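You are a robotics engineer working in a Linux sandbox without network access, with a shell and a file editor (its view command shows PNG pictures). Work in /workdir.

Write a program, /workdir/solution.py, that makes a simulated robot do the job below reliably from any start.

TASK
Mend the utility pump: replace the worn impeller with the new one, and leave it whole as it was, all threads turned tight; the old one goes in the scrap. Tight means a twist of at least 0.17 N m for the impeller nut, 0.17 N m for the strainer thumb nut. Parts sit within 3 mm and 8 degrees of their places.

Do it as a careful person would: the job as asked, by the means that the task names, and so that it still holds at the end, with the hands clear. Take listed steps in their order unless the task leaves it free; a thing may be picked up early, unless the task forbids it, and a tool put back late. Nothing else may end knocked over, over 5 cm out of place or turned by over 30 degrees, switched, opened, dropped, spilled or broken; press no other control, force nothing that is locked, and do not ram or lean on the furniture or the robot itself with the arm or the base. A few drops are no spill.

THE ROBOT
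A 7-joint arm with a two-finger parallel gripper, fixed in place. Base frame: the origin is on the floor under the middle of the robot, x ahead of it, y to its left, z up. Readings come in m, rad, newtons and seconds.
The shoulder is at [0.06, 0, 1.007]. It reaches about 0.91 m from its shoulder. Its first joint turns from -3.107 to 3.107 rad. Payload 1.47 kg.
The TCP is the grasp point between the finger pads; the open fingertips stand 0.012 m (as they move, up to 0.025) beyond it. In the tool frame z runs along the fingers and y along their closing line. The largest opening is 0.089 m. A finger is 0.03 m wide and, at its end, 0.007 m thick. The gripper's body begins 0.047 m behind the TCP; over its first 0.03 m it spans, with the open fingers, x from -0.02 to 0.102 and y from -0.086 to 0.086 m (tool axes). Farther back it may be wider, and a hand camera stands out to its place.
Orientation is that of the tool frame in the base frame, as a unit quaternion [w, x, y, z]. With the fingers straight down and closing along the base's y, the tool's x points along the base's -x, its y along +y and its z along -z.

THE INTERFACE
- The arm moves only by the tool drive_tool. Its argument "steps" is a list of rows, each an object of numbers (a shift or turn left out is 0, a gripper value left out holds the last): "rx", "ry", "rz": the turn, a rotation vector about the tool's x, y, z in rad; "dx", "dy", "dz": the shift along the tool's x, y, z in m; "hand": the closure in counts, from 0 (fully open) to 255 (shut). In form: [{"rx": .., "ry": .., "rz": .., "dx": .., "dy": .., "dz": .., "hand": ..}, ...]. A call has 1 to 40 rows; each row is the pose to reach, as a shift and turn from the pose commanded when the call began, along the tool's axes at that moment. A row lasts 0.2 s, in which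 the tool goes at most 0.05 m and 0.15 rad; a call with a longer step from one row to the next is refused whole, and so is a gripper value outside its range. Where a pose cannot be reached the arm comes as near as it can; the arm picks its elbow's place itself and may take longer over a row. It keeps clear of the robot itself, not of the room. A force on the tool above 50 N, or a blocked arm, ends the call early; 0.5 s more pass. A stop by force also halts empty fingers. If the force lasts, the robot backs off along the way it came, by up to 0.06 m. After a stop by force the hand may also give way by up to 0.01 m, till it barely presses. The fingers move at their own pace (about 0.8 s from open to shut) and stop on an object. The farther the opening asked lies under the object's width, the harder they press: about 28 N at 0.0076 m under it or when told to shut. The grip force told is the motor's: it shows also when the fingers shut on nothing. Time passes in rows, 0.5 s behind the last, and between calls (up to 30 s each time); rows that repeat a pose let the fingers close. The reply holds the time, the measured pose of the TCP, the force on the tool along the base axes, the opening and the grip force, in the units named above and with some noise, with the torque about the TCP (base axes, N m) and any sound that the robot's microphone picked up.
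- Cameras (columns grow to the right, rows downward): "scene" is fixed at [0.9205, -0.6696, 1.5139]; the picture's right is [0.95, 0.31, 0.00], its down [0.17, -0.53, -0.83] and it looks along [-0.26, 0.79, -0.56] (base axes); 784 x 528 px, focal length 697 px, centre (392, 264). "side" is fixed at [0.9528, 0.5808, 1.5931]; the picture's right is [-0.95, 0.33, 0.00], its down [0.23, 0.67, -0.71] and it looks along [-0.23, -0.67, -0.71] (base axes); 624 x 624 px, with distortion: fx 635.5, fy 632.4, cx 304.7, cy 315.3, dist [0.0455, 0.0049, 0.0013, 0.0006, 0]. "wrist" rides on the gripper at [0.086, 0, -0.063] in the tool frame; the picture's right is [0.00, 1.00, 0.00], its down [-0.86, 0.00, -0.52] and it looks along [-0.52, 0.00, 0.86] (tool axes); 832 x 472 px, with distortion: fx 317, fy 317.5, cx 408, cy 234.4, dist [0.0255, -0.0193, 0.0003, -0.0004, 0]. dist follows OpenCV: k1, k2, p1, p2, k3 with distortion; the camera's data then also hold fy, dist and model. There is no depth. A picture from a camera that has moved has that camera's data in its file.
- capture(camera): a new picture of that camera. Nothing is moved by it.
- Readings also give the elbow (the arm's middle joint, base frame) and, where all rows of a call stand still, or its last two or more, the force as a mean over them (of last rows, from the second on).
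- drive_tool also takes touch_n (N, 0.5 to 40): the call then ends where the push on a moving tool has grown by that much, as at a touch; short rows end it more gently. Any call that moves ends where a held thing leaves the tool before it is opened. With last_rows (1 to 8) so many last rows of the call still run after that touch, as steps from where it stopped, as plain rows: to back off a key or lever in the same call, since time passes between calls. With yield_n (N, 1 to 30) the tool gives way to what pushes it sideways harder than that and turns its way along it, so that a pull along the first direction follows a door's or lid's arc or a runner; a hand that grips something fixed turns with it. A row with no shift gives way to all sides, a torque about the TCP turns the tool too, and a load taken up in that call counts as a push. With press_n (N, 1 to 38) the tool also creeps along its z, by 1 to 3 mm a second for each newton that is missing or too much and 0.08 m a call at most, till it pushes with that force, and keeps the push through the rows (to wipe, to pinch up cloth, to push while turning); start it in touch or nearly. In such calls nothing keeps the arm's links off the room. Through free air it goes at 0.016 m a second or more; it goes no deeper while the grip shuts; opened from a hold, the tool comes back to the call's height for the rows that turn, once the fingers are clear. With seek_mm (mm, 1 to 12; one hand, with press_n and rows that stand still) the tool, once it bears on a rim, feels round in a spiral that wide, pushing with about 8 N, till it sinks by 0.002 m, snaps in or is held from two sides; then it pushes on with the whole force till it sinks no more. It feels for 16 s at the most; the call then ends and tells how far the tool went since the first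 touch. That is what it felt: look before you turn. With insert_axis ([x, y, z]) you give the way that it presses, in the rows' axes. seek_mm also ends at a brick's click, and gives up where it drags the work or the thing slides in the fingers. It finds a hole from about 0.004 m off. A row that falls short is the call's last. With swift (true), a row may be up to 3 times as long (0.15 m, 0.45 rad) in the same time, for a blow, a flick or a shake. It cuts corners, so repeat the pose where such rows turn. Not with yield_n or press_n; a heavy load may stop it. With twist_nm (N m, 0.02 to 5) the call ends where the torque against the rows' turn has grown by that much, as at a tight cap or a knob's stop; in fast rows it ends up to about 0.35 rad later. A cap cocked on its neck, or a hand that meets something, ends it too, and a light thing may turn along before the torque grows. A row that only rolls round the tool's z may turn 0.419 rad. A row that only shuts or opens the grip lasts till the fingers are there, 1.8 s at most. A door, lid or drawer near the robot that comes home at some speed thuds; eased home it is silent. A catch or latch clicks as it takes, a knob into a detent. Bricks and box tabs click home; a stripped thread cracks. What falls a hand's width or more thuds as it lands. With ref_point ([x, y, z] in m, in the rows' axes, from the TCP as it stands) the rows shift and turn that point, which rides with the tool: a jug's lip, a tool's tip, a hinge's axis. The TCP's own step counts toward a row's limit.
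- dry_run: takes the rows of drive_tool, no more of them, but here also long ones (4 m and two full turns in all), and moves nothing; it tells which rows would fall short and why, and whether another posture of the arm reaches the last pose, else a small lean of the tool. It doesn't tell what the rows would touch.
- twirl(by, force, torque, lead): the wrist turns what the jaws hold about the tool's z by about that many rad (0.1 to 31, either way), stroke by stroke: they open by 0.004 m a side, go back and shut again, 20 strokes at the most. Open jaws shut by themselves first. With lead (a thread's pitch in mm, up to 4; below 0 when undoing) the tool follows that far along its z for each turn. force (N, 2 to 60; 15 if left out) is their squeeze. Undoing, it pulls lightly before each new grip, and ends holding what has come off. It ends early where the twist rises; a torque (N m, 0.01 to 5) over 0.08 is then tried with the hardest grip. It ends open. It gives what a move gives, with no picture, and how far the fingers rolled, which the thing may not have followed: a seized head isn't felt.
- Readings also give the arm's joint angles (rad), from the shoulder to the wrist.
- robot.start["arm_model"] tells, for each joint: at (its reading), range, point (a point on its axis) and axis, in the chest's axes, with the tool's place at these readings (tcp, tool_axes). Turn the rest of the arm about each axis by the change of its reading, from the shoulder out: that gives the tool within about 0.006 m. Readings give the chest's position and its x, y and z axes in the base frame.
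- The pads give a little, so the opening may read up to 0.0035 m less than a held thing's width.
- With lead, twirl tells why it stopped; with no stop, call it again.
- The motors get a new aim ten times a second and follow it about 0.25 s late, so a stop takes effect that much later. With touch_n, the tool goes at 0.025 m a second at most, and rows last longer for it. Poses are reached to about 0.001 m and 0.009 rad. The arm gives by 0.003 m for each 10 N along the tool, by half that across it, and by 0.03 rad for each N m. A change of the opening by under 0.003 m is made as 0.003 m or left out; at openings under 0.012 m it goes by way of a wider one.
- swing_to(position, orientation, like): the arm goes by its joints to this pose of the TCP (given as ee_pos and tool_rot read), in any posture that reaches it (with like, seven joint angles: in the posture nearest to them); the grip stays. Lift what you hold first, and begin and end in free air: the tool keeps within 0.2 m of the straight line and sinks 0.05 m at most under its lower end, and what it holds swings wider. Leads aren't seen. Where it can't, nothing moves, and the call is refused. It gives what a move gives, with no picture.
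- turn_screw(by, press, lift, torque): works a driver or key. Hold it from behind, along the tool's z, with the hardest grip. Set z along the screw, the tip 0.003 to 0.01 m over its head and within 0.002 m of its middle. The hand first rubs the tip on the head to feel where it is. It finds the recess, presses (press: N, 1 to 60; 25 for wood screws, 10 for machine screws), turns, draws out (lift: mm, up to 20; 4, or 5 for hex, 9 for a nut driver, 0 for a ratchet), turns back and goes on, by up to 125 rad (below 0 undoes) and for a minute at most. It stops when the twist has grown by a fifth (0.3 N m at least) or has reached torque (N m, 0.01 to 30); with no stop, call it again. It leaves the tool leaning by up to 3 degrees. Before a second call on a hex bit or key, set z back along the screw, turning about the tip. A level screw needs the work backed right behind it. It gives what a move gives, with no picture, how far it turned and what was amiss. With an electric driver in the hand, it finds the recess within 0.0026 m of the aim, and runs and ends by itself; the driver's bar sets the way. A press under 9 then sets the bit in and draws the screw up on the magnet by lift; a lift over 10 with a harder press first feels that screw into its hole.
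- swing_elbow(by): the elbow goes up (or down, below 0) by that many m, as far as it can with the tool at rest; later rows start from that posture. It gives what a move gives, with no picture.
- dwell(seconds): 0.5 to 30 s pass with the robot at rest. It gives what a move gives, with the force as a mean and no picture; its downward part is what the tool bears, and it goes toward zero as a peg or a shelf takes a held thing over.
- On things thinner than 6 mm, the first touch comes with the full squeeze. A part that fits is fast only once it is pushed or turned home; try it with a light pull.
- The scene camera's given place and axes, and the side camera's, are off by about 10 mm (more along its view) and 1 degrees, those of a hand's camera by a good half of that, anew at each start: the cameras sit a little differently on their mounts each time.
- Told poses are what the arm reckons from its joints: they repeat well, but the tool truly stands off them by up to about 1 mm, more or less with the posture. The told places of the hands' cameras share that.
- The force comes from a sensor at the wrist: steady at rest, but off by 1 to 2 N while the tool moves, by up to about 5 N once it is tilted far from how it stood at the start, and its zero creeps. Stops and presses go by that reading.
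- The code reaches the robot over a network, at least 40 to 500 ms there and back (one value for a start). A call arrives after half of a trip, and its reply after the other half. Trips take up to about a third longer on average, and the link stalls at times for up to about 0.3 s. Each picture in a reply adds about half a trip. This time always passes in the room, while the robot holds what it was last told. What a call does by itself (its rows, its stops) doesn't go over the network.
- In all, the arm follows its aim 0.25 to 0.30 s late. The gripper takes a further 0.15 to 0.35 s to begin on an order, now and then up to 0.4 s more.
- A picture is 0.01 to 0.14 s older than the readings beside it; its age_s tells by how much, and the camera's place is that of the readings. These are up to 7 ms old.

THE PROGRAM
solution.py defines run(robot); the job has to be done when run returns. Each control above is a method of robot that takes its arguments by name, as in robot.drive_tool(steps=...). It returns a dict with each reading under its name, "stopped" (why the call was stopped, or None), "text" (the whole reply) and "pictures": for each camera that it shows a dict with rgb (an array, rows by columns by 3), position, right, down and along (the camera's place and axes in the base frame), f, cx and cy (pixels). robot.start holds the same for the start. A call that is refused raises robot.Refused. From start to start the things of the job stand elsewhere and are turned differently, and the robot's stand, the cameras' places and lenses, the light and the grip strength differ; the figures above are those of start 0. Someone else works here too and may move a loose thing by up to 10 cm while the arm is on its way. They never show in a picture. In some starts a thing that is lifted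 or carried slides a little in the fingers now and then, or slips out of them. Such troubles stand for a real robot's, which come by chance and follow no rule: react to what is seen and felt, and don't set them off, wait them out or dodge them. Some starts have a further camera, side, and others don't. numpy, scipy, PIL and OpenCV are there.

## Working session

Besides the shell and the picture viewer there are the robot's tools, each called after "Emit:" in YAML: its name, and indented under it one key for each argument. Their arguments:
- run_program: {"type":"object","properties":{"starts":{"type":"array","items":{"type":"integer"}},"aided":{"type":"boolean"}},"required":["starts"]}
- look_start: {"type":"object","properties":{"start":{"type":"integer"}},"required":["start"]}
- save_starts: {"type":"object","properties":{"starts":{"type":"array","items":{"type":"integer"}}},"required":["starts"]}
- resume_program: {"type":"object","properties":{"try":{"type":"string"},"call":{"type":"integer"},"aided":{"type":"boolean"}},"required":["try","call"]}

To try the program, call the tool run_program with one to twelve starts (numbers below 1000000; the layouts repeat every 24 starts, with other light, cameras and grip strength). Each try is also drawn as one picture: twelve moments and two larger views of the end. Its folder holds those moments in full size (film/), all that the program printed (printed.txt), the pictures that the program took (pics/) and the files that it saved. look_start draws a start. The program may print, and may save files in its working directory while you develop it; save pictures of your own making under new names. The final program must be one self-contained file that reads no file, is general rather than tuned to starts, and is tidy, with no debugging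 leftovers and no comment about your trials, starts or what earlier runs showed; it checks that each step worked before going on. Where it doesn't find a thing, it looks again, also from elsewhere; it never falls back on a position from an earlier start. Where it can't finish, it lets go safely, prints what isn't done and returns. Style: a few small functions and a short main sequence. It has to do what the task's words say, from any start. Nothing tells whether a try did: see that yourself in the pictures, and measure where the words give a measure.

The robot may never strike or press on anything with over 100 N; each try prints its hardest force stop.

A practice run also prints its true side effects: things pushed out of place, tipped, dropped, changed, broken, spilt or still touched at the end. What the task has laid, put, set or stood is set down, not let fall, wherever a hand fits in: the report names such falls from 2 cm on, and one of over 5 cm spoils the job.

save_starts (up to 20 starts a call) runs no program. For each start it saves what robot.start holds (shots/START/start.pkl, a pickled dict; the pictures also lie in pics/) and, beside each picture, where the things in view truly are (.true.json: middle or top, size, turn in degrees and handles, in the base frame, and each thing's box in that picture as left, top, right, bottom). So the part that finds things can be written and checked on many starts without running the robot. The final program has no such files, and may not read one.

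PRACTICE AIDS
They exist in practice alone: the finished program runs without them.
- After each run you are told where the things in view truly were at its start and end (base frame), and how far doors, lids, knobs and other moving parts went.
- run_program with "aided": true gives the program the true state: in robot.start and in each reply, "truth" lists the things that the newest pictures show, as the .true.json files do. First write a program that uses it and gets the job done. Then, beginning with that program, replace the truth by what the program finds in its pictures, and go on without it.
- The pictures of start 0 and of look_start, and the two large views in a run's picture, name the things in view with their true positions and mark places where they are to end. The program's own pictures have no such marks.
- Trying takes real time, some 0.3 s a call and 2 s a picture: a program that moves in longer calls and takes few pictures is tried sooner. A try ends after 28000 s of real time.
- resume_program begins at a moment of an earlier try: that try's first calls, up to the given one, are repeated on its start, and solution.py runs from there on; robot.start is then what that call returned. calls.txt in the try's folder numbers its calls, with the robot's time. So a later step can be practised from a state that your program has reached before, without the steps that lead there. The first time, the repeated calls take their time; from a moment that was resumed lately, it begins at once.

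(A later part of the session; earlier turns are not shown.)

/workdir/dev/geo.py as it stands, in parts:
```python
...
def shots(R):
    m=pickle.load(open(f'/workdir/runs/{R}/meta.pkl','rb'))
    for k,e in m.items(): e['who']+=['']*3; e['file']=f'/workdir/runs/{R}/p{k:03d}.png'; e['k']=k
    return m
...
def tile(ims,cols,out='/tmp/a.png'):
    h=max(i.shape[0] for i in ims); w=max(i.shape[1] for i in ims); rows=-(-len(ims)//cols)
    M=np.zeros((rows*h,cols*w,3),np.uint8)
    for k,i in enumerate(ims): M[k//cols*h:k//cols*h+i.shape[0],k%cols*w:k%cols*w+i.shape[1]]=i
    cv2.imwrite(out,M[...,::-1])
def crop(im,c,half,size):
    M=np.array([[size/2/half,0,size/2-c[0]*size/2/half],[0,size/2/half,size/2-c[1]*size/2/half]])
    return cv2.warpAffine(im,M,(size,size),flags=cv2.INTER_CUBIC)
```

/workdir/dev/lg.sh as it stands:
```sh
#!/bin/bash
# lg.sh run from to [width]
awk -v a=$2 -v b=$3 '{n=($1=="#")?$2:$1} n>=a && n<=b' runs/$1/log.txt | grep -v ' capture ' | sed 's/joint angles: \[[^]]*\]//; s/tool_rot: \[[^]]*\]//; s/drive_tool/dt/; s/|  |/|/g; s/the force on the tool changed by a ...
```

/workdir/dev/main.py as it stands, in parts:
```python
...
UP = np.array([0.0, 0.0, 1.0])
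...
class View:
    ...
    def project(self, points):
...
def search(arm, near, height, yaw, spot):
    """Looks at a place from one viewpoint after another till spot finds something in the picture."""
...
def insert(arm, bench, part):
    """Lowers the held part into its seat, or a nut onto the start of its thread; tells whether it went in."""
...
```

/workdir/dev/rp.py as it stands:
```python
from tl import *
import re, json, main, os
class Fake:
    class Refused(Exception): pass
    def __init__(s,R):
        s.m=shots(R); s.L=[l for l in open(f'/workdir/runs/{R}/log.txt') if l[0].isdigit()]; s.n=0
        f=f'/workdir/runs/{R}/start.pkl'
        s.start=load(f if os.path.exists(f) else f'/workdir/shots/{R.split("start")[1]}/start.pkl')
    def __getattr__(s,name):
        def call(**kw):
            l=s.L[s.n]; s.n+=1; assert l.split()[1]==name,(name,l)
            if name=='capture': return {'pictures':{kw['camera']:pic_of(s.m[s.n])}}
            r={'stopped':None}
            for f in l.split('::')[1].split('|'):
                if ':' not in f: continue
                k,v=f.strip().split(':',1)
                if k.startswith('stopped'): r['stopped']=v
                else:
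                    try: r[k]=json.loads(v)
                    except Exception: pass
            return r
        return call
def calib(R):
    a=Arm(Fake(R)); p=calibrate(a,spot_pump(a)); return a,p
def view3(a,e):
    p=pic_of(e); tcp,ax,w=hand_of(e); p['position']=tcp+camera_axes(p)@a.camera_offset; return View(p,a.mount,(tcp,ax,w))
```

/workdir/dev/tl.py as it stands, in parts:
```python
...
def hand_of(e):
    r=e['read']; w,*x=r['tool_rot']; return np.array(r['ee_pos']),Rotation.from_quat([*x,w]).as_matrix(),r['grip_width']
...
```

```bash
cd /workdir/dev && cat > slides.py <<'E'
import sys,re,glob,numpy as np
HOLD={'nut':.027,'foot':.058,'sleeve':.026,'plate':.03,'impeller':.0415}
for R in sorted(sum([glob.glob('/workdir/runs/%s*'%a) for a in sys.argv[1:]],[])):
    out=[]; z0=None; pz=None; F=0
    for l in open(R+'/log.txt'):
        if l.startswith('#'):
            if ' pump ' in l: pz=eval(l.split('pump ')[1].split(' mount')[0])[2]
            if ' held ' in l:
                h=eval(l.split('held ')[1].split(' agr')[0]); out.append('%s:F(%.0f,%.0f,%.0f|%.0f,%.0f)'%(part.split()[-1][:3],*h[:3],h[4]/17.4,h[5]/17.4) if max(map(abs,h[:3]))>2.2 else '.')
            continue
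        part=l.split('[')[1].split(']')[0]
        m=re.search(r'ee_pos: (\[[^]]*\])',l)
        if not m: continue
        z=eval(m.group(1))[2]; F=max(F,float(re.search(r'grip_force: ([\d.]+)',l).group(1)))
        if 'left the tool' in l: out.append(part.split()[-1][:3]+':OUT')
        if 'feel<set_down' in l:
            d=z-.74-HOLD[part.split()[-1]]-.004*('worn' in part); out.append('%s:P%.0f'%(part.split()[-1][:3],1000*d) if abs(d)>.0032 else ',')
    print(R.split('/')[-1],'z',pz,'F',F,' '.join(out))
E
python slides.py 012 013
```

```text
012_start1 z None F 28.7 , , foo:OUT , , pla:P5 , imp:P4
013_start24 z 740.1 F 28.7 , , , , , , , . . . . . . .
013_start27 z 740.2 F 26.3 , , foo:P6 , pla:P7 nut:OUT
013_start28 z 740.6 F 28.6 , , , , , , , . nut:OUT
013_start29 z 740.6 F 28.5 , , , , , , , . . . pla:P5 . . . nut:OUT
013_start30 z 740.3 F 28.8 , , , , , , , . . . . . . .
013_start31 z 740.2 F 24.6 , , , , , , , . nut:F(3,-0,3|-0,-0) . . . . .
013_start34 z 740.2 F 28.7 , , , , , , imp:P5 . . . . . nut:OUT . . nut:F(-0,-0,-3|-1,0) nut:F(-0,-0,-3|-1,0) . . nut:F(-1,-1,-3|-1,0)
013_start37 z 740.5 F 27.5 , , , , , , , . . . . . . .
013_start38 z 741.2 F 28.3 nut:OUT nut:OUT , nut:P7 foo:OUT , , , nut:OUT , imp:OUT
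013_start39 z 741.1 F 28.6 , , , , , , , . . . . . . .
013_start41 z 741.0 F 28.6 , , , , , nut:OUT , , . . . . .
013_start45 z 740.8 F 28.5 , , , , , , , . . . . . . .
```

```bash
cd /workdir && dev/lg.sh 013_start29 186 200 230; dev/lg.sh 013_start29 276 292 230; dev/lg.sh 013_start34 252 281 230
```

```text
# 186 find reach 0.015 at [386.1, 308.0, 740.6, -787.9] moved 0.9 agr 0.77 true-est [-0.1, -0.0, -0.6]
187 dt [suction plate] move<reach_for  :: t: 1033.3 | [0.3863, 0.3077, 0.7951] | force: [-0.6, 0.2, 0.1] |  width: 0.0561 | force: 0.0 | 
# 188 find reach 0.015 at [386.5, 308.0, 740.6, -788.0] moved 0.4 agr 0.72 true-est [-0.5, -0.0, -0.6]
189 dt [suction plate] feel<reach_for  :: t: 1035.9 | [0.3862, 0.3078, 0.7714] | force: [-0.6, 0.2, 0.2] |  width: 0.0556 | force: 0.0 | 
190 dt [suction plate] set_fingers<lift  :: t: 1037.3 | [0.3859, 0.3075, 0.7706] | force: [-0.3, 0.2, 0.1] |  width: 0.0389 | force: 28.1 | 
191 dt [suction plate] move<rise<lift  :: t: 1040.3 | [0.386, 0.3079, 0.9712] | force: [-0.6, 0.4, -1.1] |  width: 0.0389 | force: 27.5 | 
192 dt [suction plate] move<insert<fit  :: t: 1042.4 | [0.5941, 0.3545, 0.9704] | force: [-0.3, 0.2, -1.3] |  width: 0.0389 | force: 27.8 | 
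# 193 held [0.2, 0.1, 0.6, 6.1, -8.5, 9.8] agr 0.68 true-est [-0.3, -0.6, -1.0]
194 dt [suction plate] move<insert<fit  :: t: 1044.0 | [0.5942, 0.3535, 0.9705] | force: [-0.8, 0.1, -1.0] |  width: 0.0389 | force: 28.0 | 
195 dt [suction plate] feel<insert<fit  :: t: 1047.8 | [0.5942, 0.3538, 0.9067] | force: [-0.8, 0.2, 0.2] |  width: 0.0389 | force: 27.8 | stopped in row 2: touch
196 dt [suction plate] feel<insert<fit  :: t: 1049.1 | [0.5942, 0.3538, 0.9066] | force: [-0.8, 0.1, 0.8] |  width: 0.0389 | force: 27.6 | stopped in row 1: touch
197 dt [suction plate] seek<insert<fit {'press_n': 8, 'seek_mm': 3} :: t: 1066.5 | [0.5949, 0.3546, 0.905] | force: [-8.7, -2.2, 7.3] |  width: 0.0389 | force: 28.3 | the tool went since the first touch: [0.0007, 0.0009, -0.0017]
198 dt [suction plate] feel<insert<fit  :: t: 1067.7 | [0.5961, 0.354, 0.9048] | force: [-1.3, 0.4, 0.1] |  width: 0.0389 | force: 28.2 | stopped in row 1: touch
199 dt [suction plate] feel<insert<fit  :: t: 1068.9 | [0.5962, 0.354, 0.9048] | force: [-4.5, -0.8, 1.4] |  width: 0.0389 | force: 27.5 | stopped in row 1: touch
# 199 insert FALSE suction plate
200 dt [suction plate] move<rise<fit  :: t: 1070.5 | [0.5978, 0.3538, 0.9698] | force: [-0.4, 0.3, -1.2] |  width: 0.0389 | force: 27.7 | 
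# 276 find reach 0.015 at [490.7, 158.7, 740.6, -1310.2] moved 0.1 agr 0.75 true-est [-0.7, 0.3, -0.6]
277 dt [right thumb nut] feel<reach_for  :: t: 1188.2 | [0.4907, 0.159, 0.7678] | force: [-0.5, 0.1, -0.1] |  width: 0.0397 | force: 0.1 | 
278 dt [right thumb nut] set_fingers<lift  :: t: 1189.8 | [0.4906, 0.159, 0.7679] | force: [-0.5, 0.2, 0.0] |  width: 0.0221 | force: 28.3 | 
279 dt [right thumb nut] move<rise<lift  :: t: 1192.7 | [0.49, 0.1587, 0.9674] | force: [-0.5, 0.1, -0.6] |  width: 0.0221 | force: 28.2 | 
280 dt [right thumb nut] move<insert<fit  :: t: 1194.3 | [0.5962, 0.2724, 0.9673] | force: [-0.4, 0.7, -0.4] |  width: 0.0017 | force: 0.0 | heard: thud | stopped in row 5: the held thing left the tool
281 dt [right thumb nut] set_fingers  :: t: 1195.9 | [0.5957, 0.2725, 0.9671] | force: [-0.6, 0.3, -0.3] |  width: 0.0397 | force: 0.1 | 
282 dt [right thumb nut] set_fingers  :: t: 1197.7 | [0.5957, 0.2725, 0.9672] | force: [-0.5, 0.3, -0.2] |  width: 0.0876 | force: 0.1 | 
283 dt [right thumb nut] move<search<locate  :: t: 1201.9 | [0.5971, 0.2724, 1.0309] | force: [-0.6, 0.0, -0.4] |  width: 0.0876 | force: 0.1 | 
# 284 find reach 0.015 none
# 284 find reach 0.3 at [559.8, 232.7, 740.6, -927.9] moved 53.9 agr 0.79 true-est [-0.8, 0.3, -0.6]
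285 dt [right thumb nut] move<reach_for  :: t: 1204.4 | [0.5594, 0.2319, 0.9701] | force: [-0.3, -0.2, 0.2] |  width: 0.0876 | force: 0.0 | 
286 dt [right thumb nut] set_fingers<reach_for  :: t: 1206.2 | [0.5592, 0.2323, 0.9704] | force: [-0.6, 0.1, -0.1] |  width: 0.0389 | force: 0.0 | 
287 dt [right thumb nut] move<reach_for  :: t: 1207.8 | [0.5607, 0.2321, 0.8381] | force: [-0.4, 0.3, 0.0] |  width: 0.0389 | force: 0.0 | 
# 288 find reach 0.015 at [559.6, 233.4, 740.6, -927.9] moved 0.8 agr 0.75 true-est [-0.6, -0.4, -0.6]
289 dt [right thumb nut] move<reach_for  :: t: 1209.5 | [0.5676, 0.2399, 0.8193] | force: [-8.4, -1.6, 35.1] |  width: 0.0389 | force: 0.0 | 
290 dt [right thumb nut] move<reach_for  :: t: 1210.6 | [0.5672, 0.242, 0.8207] | force: [-2.0, 0.1, 1.2] |  width: 0.0389 | force: 0.0 | stops so far: 1, the hardest at 70 N | stopped in row 1: the force on the tool passed its li
291 dt [] move<rise<withdraw  :: t: 1214.3 | [0.5714, 0.2481, 1.0874] | force: [-0.8, 0.0, 0.0] |  width: 0.0389 | force: 0.1 | stops so far: 1, the hardest at 70 N
292 dt [] move<rise<withdraw  :: t: 1215.5 | [0.5669, 0.2411, 1.09] | force: [-0.8, 0.2, -0.2] |  width: 0.0389 | force: 0.1 | stops so far: 1, the hardest at 70 N
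252 dt [right thumb nut] feel<reach_for  :: t: 1082.4 | [0.3118, 0.3112, 0.7678] | force: [0.1, -1.0, 0.0] |  width: 0.0388 | force: 0.0 | 
253 dt [right thumb nut] set_fingers<lift  :: t: 1083.8 | [0.3118, 0.3112, 0.7677] | force: [0.0, -0.4, -0.1] |  width: 0.022 | force: 28.0 | 
254 dt [right thumb nut] move<rise<lift  :: t: 1085.6 | [0.3118, 0.3114, 0.8854] | force: [0.0, -0.6, -0.3] |  width: 0.002 | force: 0.1 | stopped in row 6: the held thing left the tool
255 dt [right thumb nut] set_fingers  :: t: 1087.0 | [0.3119, 0.3114, 0.8853] | force: [0.0, -0.6, -0.5] |  width: 0.0388 | force: 0.0 | 
256 dt [right thumb nut] move<rise  :: t: 1088.6 | [0.3112, 0.3109, 0.9705] | force: [0.0, -0.7, -0.3] |  width: 0.0388 | force: 0.0 | 
257 dt [right thumb nut] set_fingers  :: t: 1090.0 | [0.3112, 0.311, 0.9703] | force: [0.1, -0.6, -0.1] |  width: 0.0872 | force: 0.1 | 
258 dt [right thumb nut] move<search<locate  :: t: 1090.8 | [0.3123, 0.3114, 0.9702] | force: [0.0, -0.5, -0.1] |  width: 0.0872 | force: 0.0 | 
# 259 find reach 0.015 none
# 259 find reach 0.3 at [359.4, 282.6, 740.2, -793.1] moved 55.7 agr 0.76 true-est [0.6, -0.6, -0.2]
260 dt [right thumb nut] move<reach_for  :: t: 1092.2 | [0.3598, 0.2835, 0.9703] | force: [0.2, -0.7, 0.0] |  width: 0.0872 | force: 0.1 | 
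261 dt [right thumb nut] set_fingers<reach_for  :: t: 1093.6 | [0.3597, 0.2833, 0.9702] | force: [0.0, -0.8, 0.1] |  width: 0.0392 | force: 0.1 | 
262 dt [right thumb nut] move<reach_for  :: t: 1095.0 | [0.3585, 0.2825, 0.8366] | force: [-0.2, -0.6, 0.4] |  width: 0.0392 | force: 0.1 | 
# 263 find reach 0.015 at [360.6, 282.0, 740.2, -793.1] moved 1.3 agr 0.62 true-est [-0.6, -0.0, -0.2]
264 dt [right thumb nut] move<reach_for  :: t: 1096.3 | [0.3612, 0.2821, 0.7925] | force: [0.1, -0.9, -0.5] |  width: 0.0392 | force: 0.1 | 
# 265 find reach 0.015 at [361.8, 283.2, 740.2, -793.1] moved 1.7 agr 0.56 true-est [-1.8, -1.2, -0.2]
266 dt [right thumb nut] feel<reach_for  :: t: 1098.2 | [0.3607, 0.2834, 0.7672] | force: [0.0, -0.7, 0.1] |  width: 0.0392 | force: 0.1 | 
267 dt [right thumb nut] set_fingers<lift  :: t: 1099.6 | [0.3607, 0.2833, 0.7672] | force: [-0.1, -1.1, -0.1] |  width: 0.022 | force: 27.5 | 
268 dt [right thumb nut] move<rise<lift  :: t: 1102.4 | [0.3612, 0.2827, 0.9671] | force: [-0.1, -0.8, -0.8] |  width: 0.022 | force: 27.7 | 
269 dt [right thumb nut] move<insert<fit  :: t: 1104.4 | [0.6349, 0.243, 0.9678] | force: [-0.1, -0.5, -0.2] |  width: 0.022 | force: 28.5 | 
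# 270 held [-0.7, -0.8, -2.1, 0.0, -2.5, 1.0] agr 0.58 true-est [-1.2, 0.8, 2.3]
271 dt [right thumb nut] move<insert<fit  :: t: 1105.4 | [0.6344, 0.243, 0.9671] | force: [-0.2, -0.6, -0.6] |  width: 0.022 | force: 27.7 | 
272 dt [right thumb nut] feel<insert<fit  :: t: 1107.4 | [0.6347, 0.2436, 0.9432] | force: [0.3, -0.4, -0.2] |  width: 0.022 | force: 27.7 | stopped in row 1: touch
273 dt [right thumb nut] set_fingers<fit  :: t: 1108.6 | [0.6334, 0.2432, 0.9434] | force: [-0.4, -0.7, -0.3] |  width: 0.0396 | force: 0.0 | 
274 dt [right thumb nut] move<tighten<fit  :: t: 1109.4 | [0.6339, 0.2424, 0.9385] | force: [0.3, -0.8, 0.2] |  width: 0.0396 | force: 0.0 | 
275 twirl [right thumb nut] twirl<tighten<fit {'by': 31, 'lead': 1.0, 'force': 30, 'torque': 0.25} :: t: 1174.1 | [0.6347, 0.2425, 0.9405] | force: [0.2, -0.3, -0.1] |  width: 0.0239 | force: 0.0 | fingers rolled: 19.024 | strokes
276 twirl [right thumb nut] twirl<tighten<fit {'by': 31, 'lead': 1.0, 'force': 30, 'torque': 0.25} :: t: 1235.4 | [0.6345, 0.2421, 0.9409] | force: [-0.2, -1.0, 0.0] |  width: 0.0239 | force: 0.0 | fingers rolled: 15.708 | strokes
277 twirl [right thumb nut] twirl<tighten<fit {'by': 31, 'lead': 1.0, 'force': 30, 'torque': 0.25} :: t: 1297.5 | [0.6343, 0.242, 0.9406] | force: [-0.1, -1.1, -0.2] |  width: 0.0239 | force: 0.0 | fingers rolled: 15.708 | strokes
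278 twirl [right thumb nut] twirl<tighten<fit {'by': 31, 'lead': 1.0, 'force': 30, 'torque': 0.25} :: t: 1358.1 | [0.6331, 0.2425, 0.9404] | force: [0.2, -1.0, 0.1] |  width: 0.0239 | force: 0.0 | fingers rolled: 15.533 | strokes:
# 278 tighten FALSE right thumb nut
279 dt [right thumb nut] move<rise  :: t: 1359.1 | [0.6335, 0.2424, 0.9702] | force: [0.2, -0.7, -0.2] |  width: 0.0239 | force: 0.0 | 
280 dt [right thumb nut] set_fingers  :: t: 1360.7 | [0.6335, 0.2424, 0.9703] | force: [-0.1, -0.7, -0.1] |  width: 0.0876 | force: 0.2 | 
281 dt [right thumb nut] move<search<locate  :: t: 1365.3 | [0.6334, 0.242, 1.0179] | force: [0.1, -0.8, 0.0] |  width: 0.0876 | force: 0.0 | 
```

```bash
cd /workdir/dev && cat > /tmp/t1.py <<'E'
import sys; sys.path.insert(0,'/workdir/dev')
from rp import *
ims=[]
def add(R,ks,pos,half=.028):
    m=shots(R); a,p=calib(R)
    for k in ks:
        v=view3(a,m[k]); P=np.array(pos if pos is not None else hand_of(m[k])[0]-.02*UP); c=v.project(P); h=half*v.picture['f']/((P-v.eye)@v.axes[:,2])
        im=crop(v.picture['rgb'],c,h,320); cv2.putText(im,'%s %d'%(R[-2:],k),(3,15),0,.5,(255,0,0)); ims.append(im)
add('013_start34',(259,263,265),(.36,.282,.747)); add('013_start34',(270,),None)
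add('013_start41',(114,118,120),(.275,.027,.747)); add('013_start41',(257,269,275),(.439,-.227,.867),.05)
add('013_start38',(60,64,66,86),(.316,.248,.747)); add('013_start38',(199,201,204,206),(.488,.389,.88),.08)
add('013_start29',(284,288),(.559,.233,.747),.09)
tile(ims,5)
E
python /tmp/t1.py; cd ..; dev/lg.sh 013_start41 183 192 200;  dev/lg.sh 013_start41 246 262 200
```

```text
183 dt [impeller nut] feel<insert<fit  :: t: 873.7 | [0.4699, -0.2203, 0.9179] | force: [-0.4, -0.4, 0.7] |  width: 0.0203 | force: 28.2 | stopped in row 2: touch
184 dt [impeller nut] feel<insert<fit  :: t: 874.8 | [0.4702, -0.2206, 0.9178] | force: [-0.3, -0.3, 0.3] |  width: 0.0203 | force: 27.7 | stopped in row 1: touch
185 dt [impeller nut] seek<insert<fit {'press_n': 8, 'seek_mm': 3} :: t: 880.5 | [0.4729, -0.2198, 0.9078] | force: [-0.7, -0.3, 2.0] |  width: 0.0203 | force: 28.0 | the tool went since the first tou
186 dt [impeller nut] set_fingers<fit  :: t: 881.7 | [0.4731, -0.2198, 0.9078] | force: [-0.3, -0.4, 0.1] |  width: 0.0377 | force: 0.0 | 
187 dt [impeller nut] move<tighten<fit  :: t: 882.6 | [0.4704, -0.2198, 0.9142] | force: [-0.3, -0.4, 0.4] |  width: 0.0377 | force: 0.0 | 
188 twirl [impeller nut] twirl<tighten<fit {'by': 31, 'lead': 1.0, 'force': 30, 'torque': 0.25} :: t: 947.8 | [0.4708, -0.2193, 0.9155] | force: [-0.5, -0.4, 0.1] |  width: 0.0239 | force: 0.0 | finge
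189 twirl [impeller nut] twirl<tighten<fit {'by': 31, 'lead': 1.0, 'force': 30, 'torque': 0.25} :: t: 1010.4 | [0.4706, -0.2194, 0.9156] | force: [-0.6, -0.3, 0.0] |  width: 0.0239 | force: 0.0 | fing
190 twirl [impeller nut] twirl<tighten<fit {'by': 31, 'lead': 1.0, 'force': 30, 'torque': 0.25} :: t: 1072.0 | [0.47, -0.22, 0.9157] | force: [-0.5, -0.3, 0.1] |  width: 0.0239 | force: 0.0 | fingers 
191 twirl [impeller nut] twirl<tighten<fit {'by': 31, 'lead': 1.0, 'force': 30, 'torque': 0.25} :: t: 1134.0 | [0.4697, -0.2204, 0.9162] | force: [-0.6, 0.0, 0.5] |  width: 0.0239 | force: 0.2 | finge
# 191 tighten FALSE impeller nut
192 dt [impeller nut] move<rise  :: t: 1135.3 | [0.469, -0.2206, 0.9706] | force: [-0.6, 0.1, 0.4] |  width: 0.0239 | force: 0.0 | 
246 dt [impeller nut] move<insert<fit  :: t: 1742.3 | [0.4707, -0.2199, 0.9677] | force: [-0.9, -0.1, 0.4] |  width: 0.0203 | force: 28.0 | 
# 247 held [1.4, 0.1, -0.2, 0.0, 1.4, 4.7] agr 0.51 true-est [-3.1, -0.2, -0.5]
248 dt [impeller nut] move<insert<fit  :: t: 1743.6 | [0.4692, -0.22, 0.9677] | force: [-1.0, -0.1, 0.4] |  width: 0.0203 | force: 28.0 | 
249 dt [impeller nut] feel<insert<fit  :: t: 1746.7 | [0.4686, -0.2205, 0.9174] | force: [-1.2, 0.2, 1.5] |  width: 0.0203 | force: 27.7 | stopped in row 2: touch
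250 dt [impeller nut] feel<insert<fit  :: t: 1747.8 | [0.4694, -0.2205, 0.9166] | force: [-0.5, 0.1, 1.5] |  width: 0.0203 | force: 27.6 | stopped in row 1: touch
251 dt [impeller nut] set_fingers<fit  :: t: 1749.4 | [0.4692, -0.2205, 0.9163] | force: [-1.0, -0.1, 0.8] |  width: 0.0377 | force: 0.1 | 
252 dt [impeller nut] move<tighten<fit  :: t: 1750.2 | [0.4694, -0.2197, 0.9144] | force: [-1.0, -0.1, 0.8] |  width: 0.0377 | force: 0.0 | 
253 twirl [impeller nut] twirl<tighten<fit {'by': 31, 'lead': 1.0, 'force': 30, 'torque': 0.25} :: t: 1753.1 | [0.4695, -0.2196, 0.9146] | force: [-0.9, -0.1, 0.9] |  width: 0.0 | force: 22.7 | finger
# 253 tighten FALSE impeller nut
254 dt [impeller nut] move<rise  :: t: 1754.5 | [0.4698, -0.2197, 0.9712] | force: [-0.9, -0.2, 0.7] |  width: 0.0 | force: 22.8 | 
255 dt [impeller nut] set_fingers  :: t: 1756.4 | [0.4698, -0.2198, 0.971] | force: [-1.0, -0.2, 0.7] |  width: 0.0879 | force: 0.1 | 
256 dt [impeller nut] move<search<locate  :: t: 1757.5 | [0.4703, -0.22, 1.0304] | force: [-1.0, -0.1, 0.4] |  width: 0.0879 | force: 0.0 | 
# 257 find reach 0.015 none
# 257 find reach 0.3 none
# 257 find reach 0.001 none
# 257 find reach 0.065 none
258 dt [impeller nut] move<search<locate  :: t: 1761.0 | [0.4708, -0.2199, 1.1116] | force: [-1.1, -0.1, 0.4] |  width: 0.0879 | force: 0.0 | 
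# 259 find reach 0.015 at [470.0, -217.3, 881.0, -1565.5] moved 2.6 agr 0.45 true-est [0.0, -2.7, -20.0]
260 dt [impeller nut] move<reach_for  :: t: 1764.2 | [0.4691, -0.2174, 0.9706] | force: [-1.0, -0.1, 0.8] |  width: 0.0879 | force: 0.1 | 
261 dt [impeller nut] set_fingers<reach_for  :: t: 1765.9 | [0.469, -0.2174, 0.9705] | force: [-0.9, 0.1, 0.9] |  width: 0.0377 | force: 0.0 | 
262 dt [impeller nut] move<reach_for  :: t: 1766.8 | [0.4703, -0.2175, 0.9331] | force: [-1.1, -0.4, 0.6] |  width: 0.0377 | force: 0.1 | 
```

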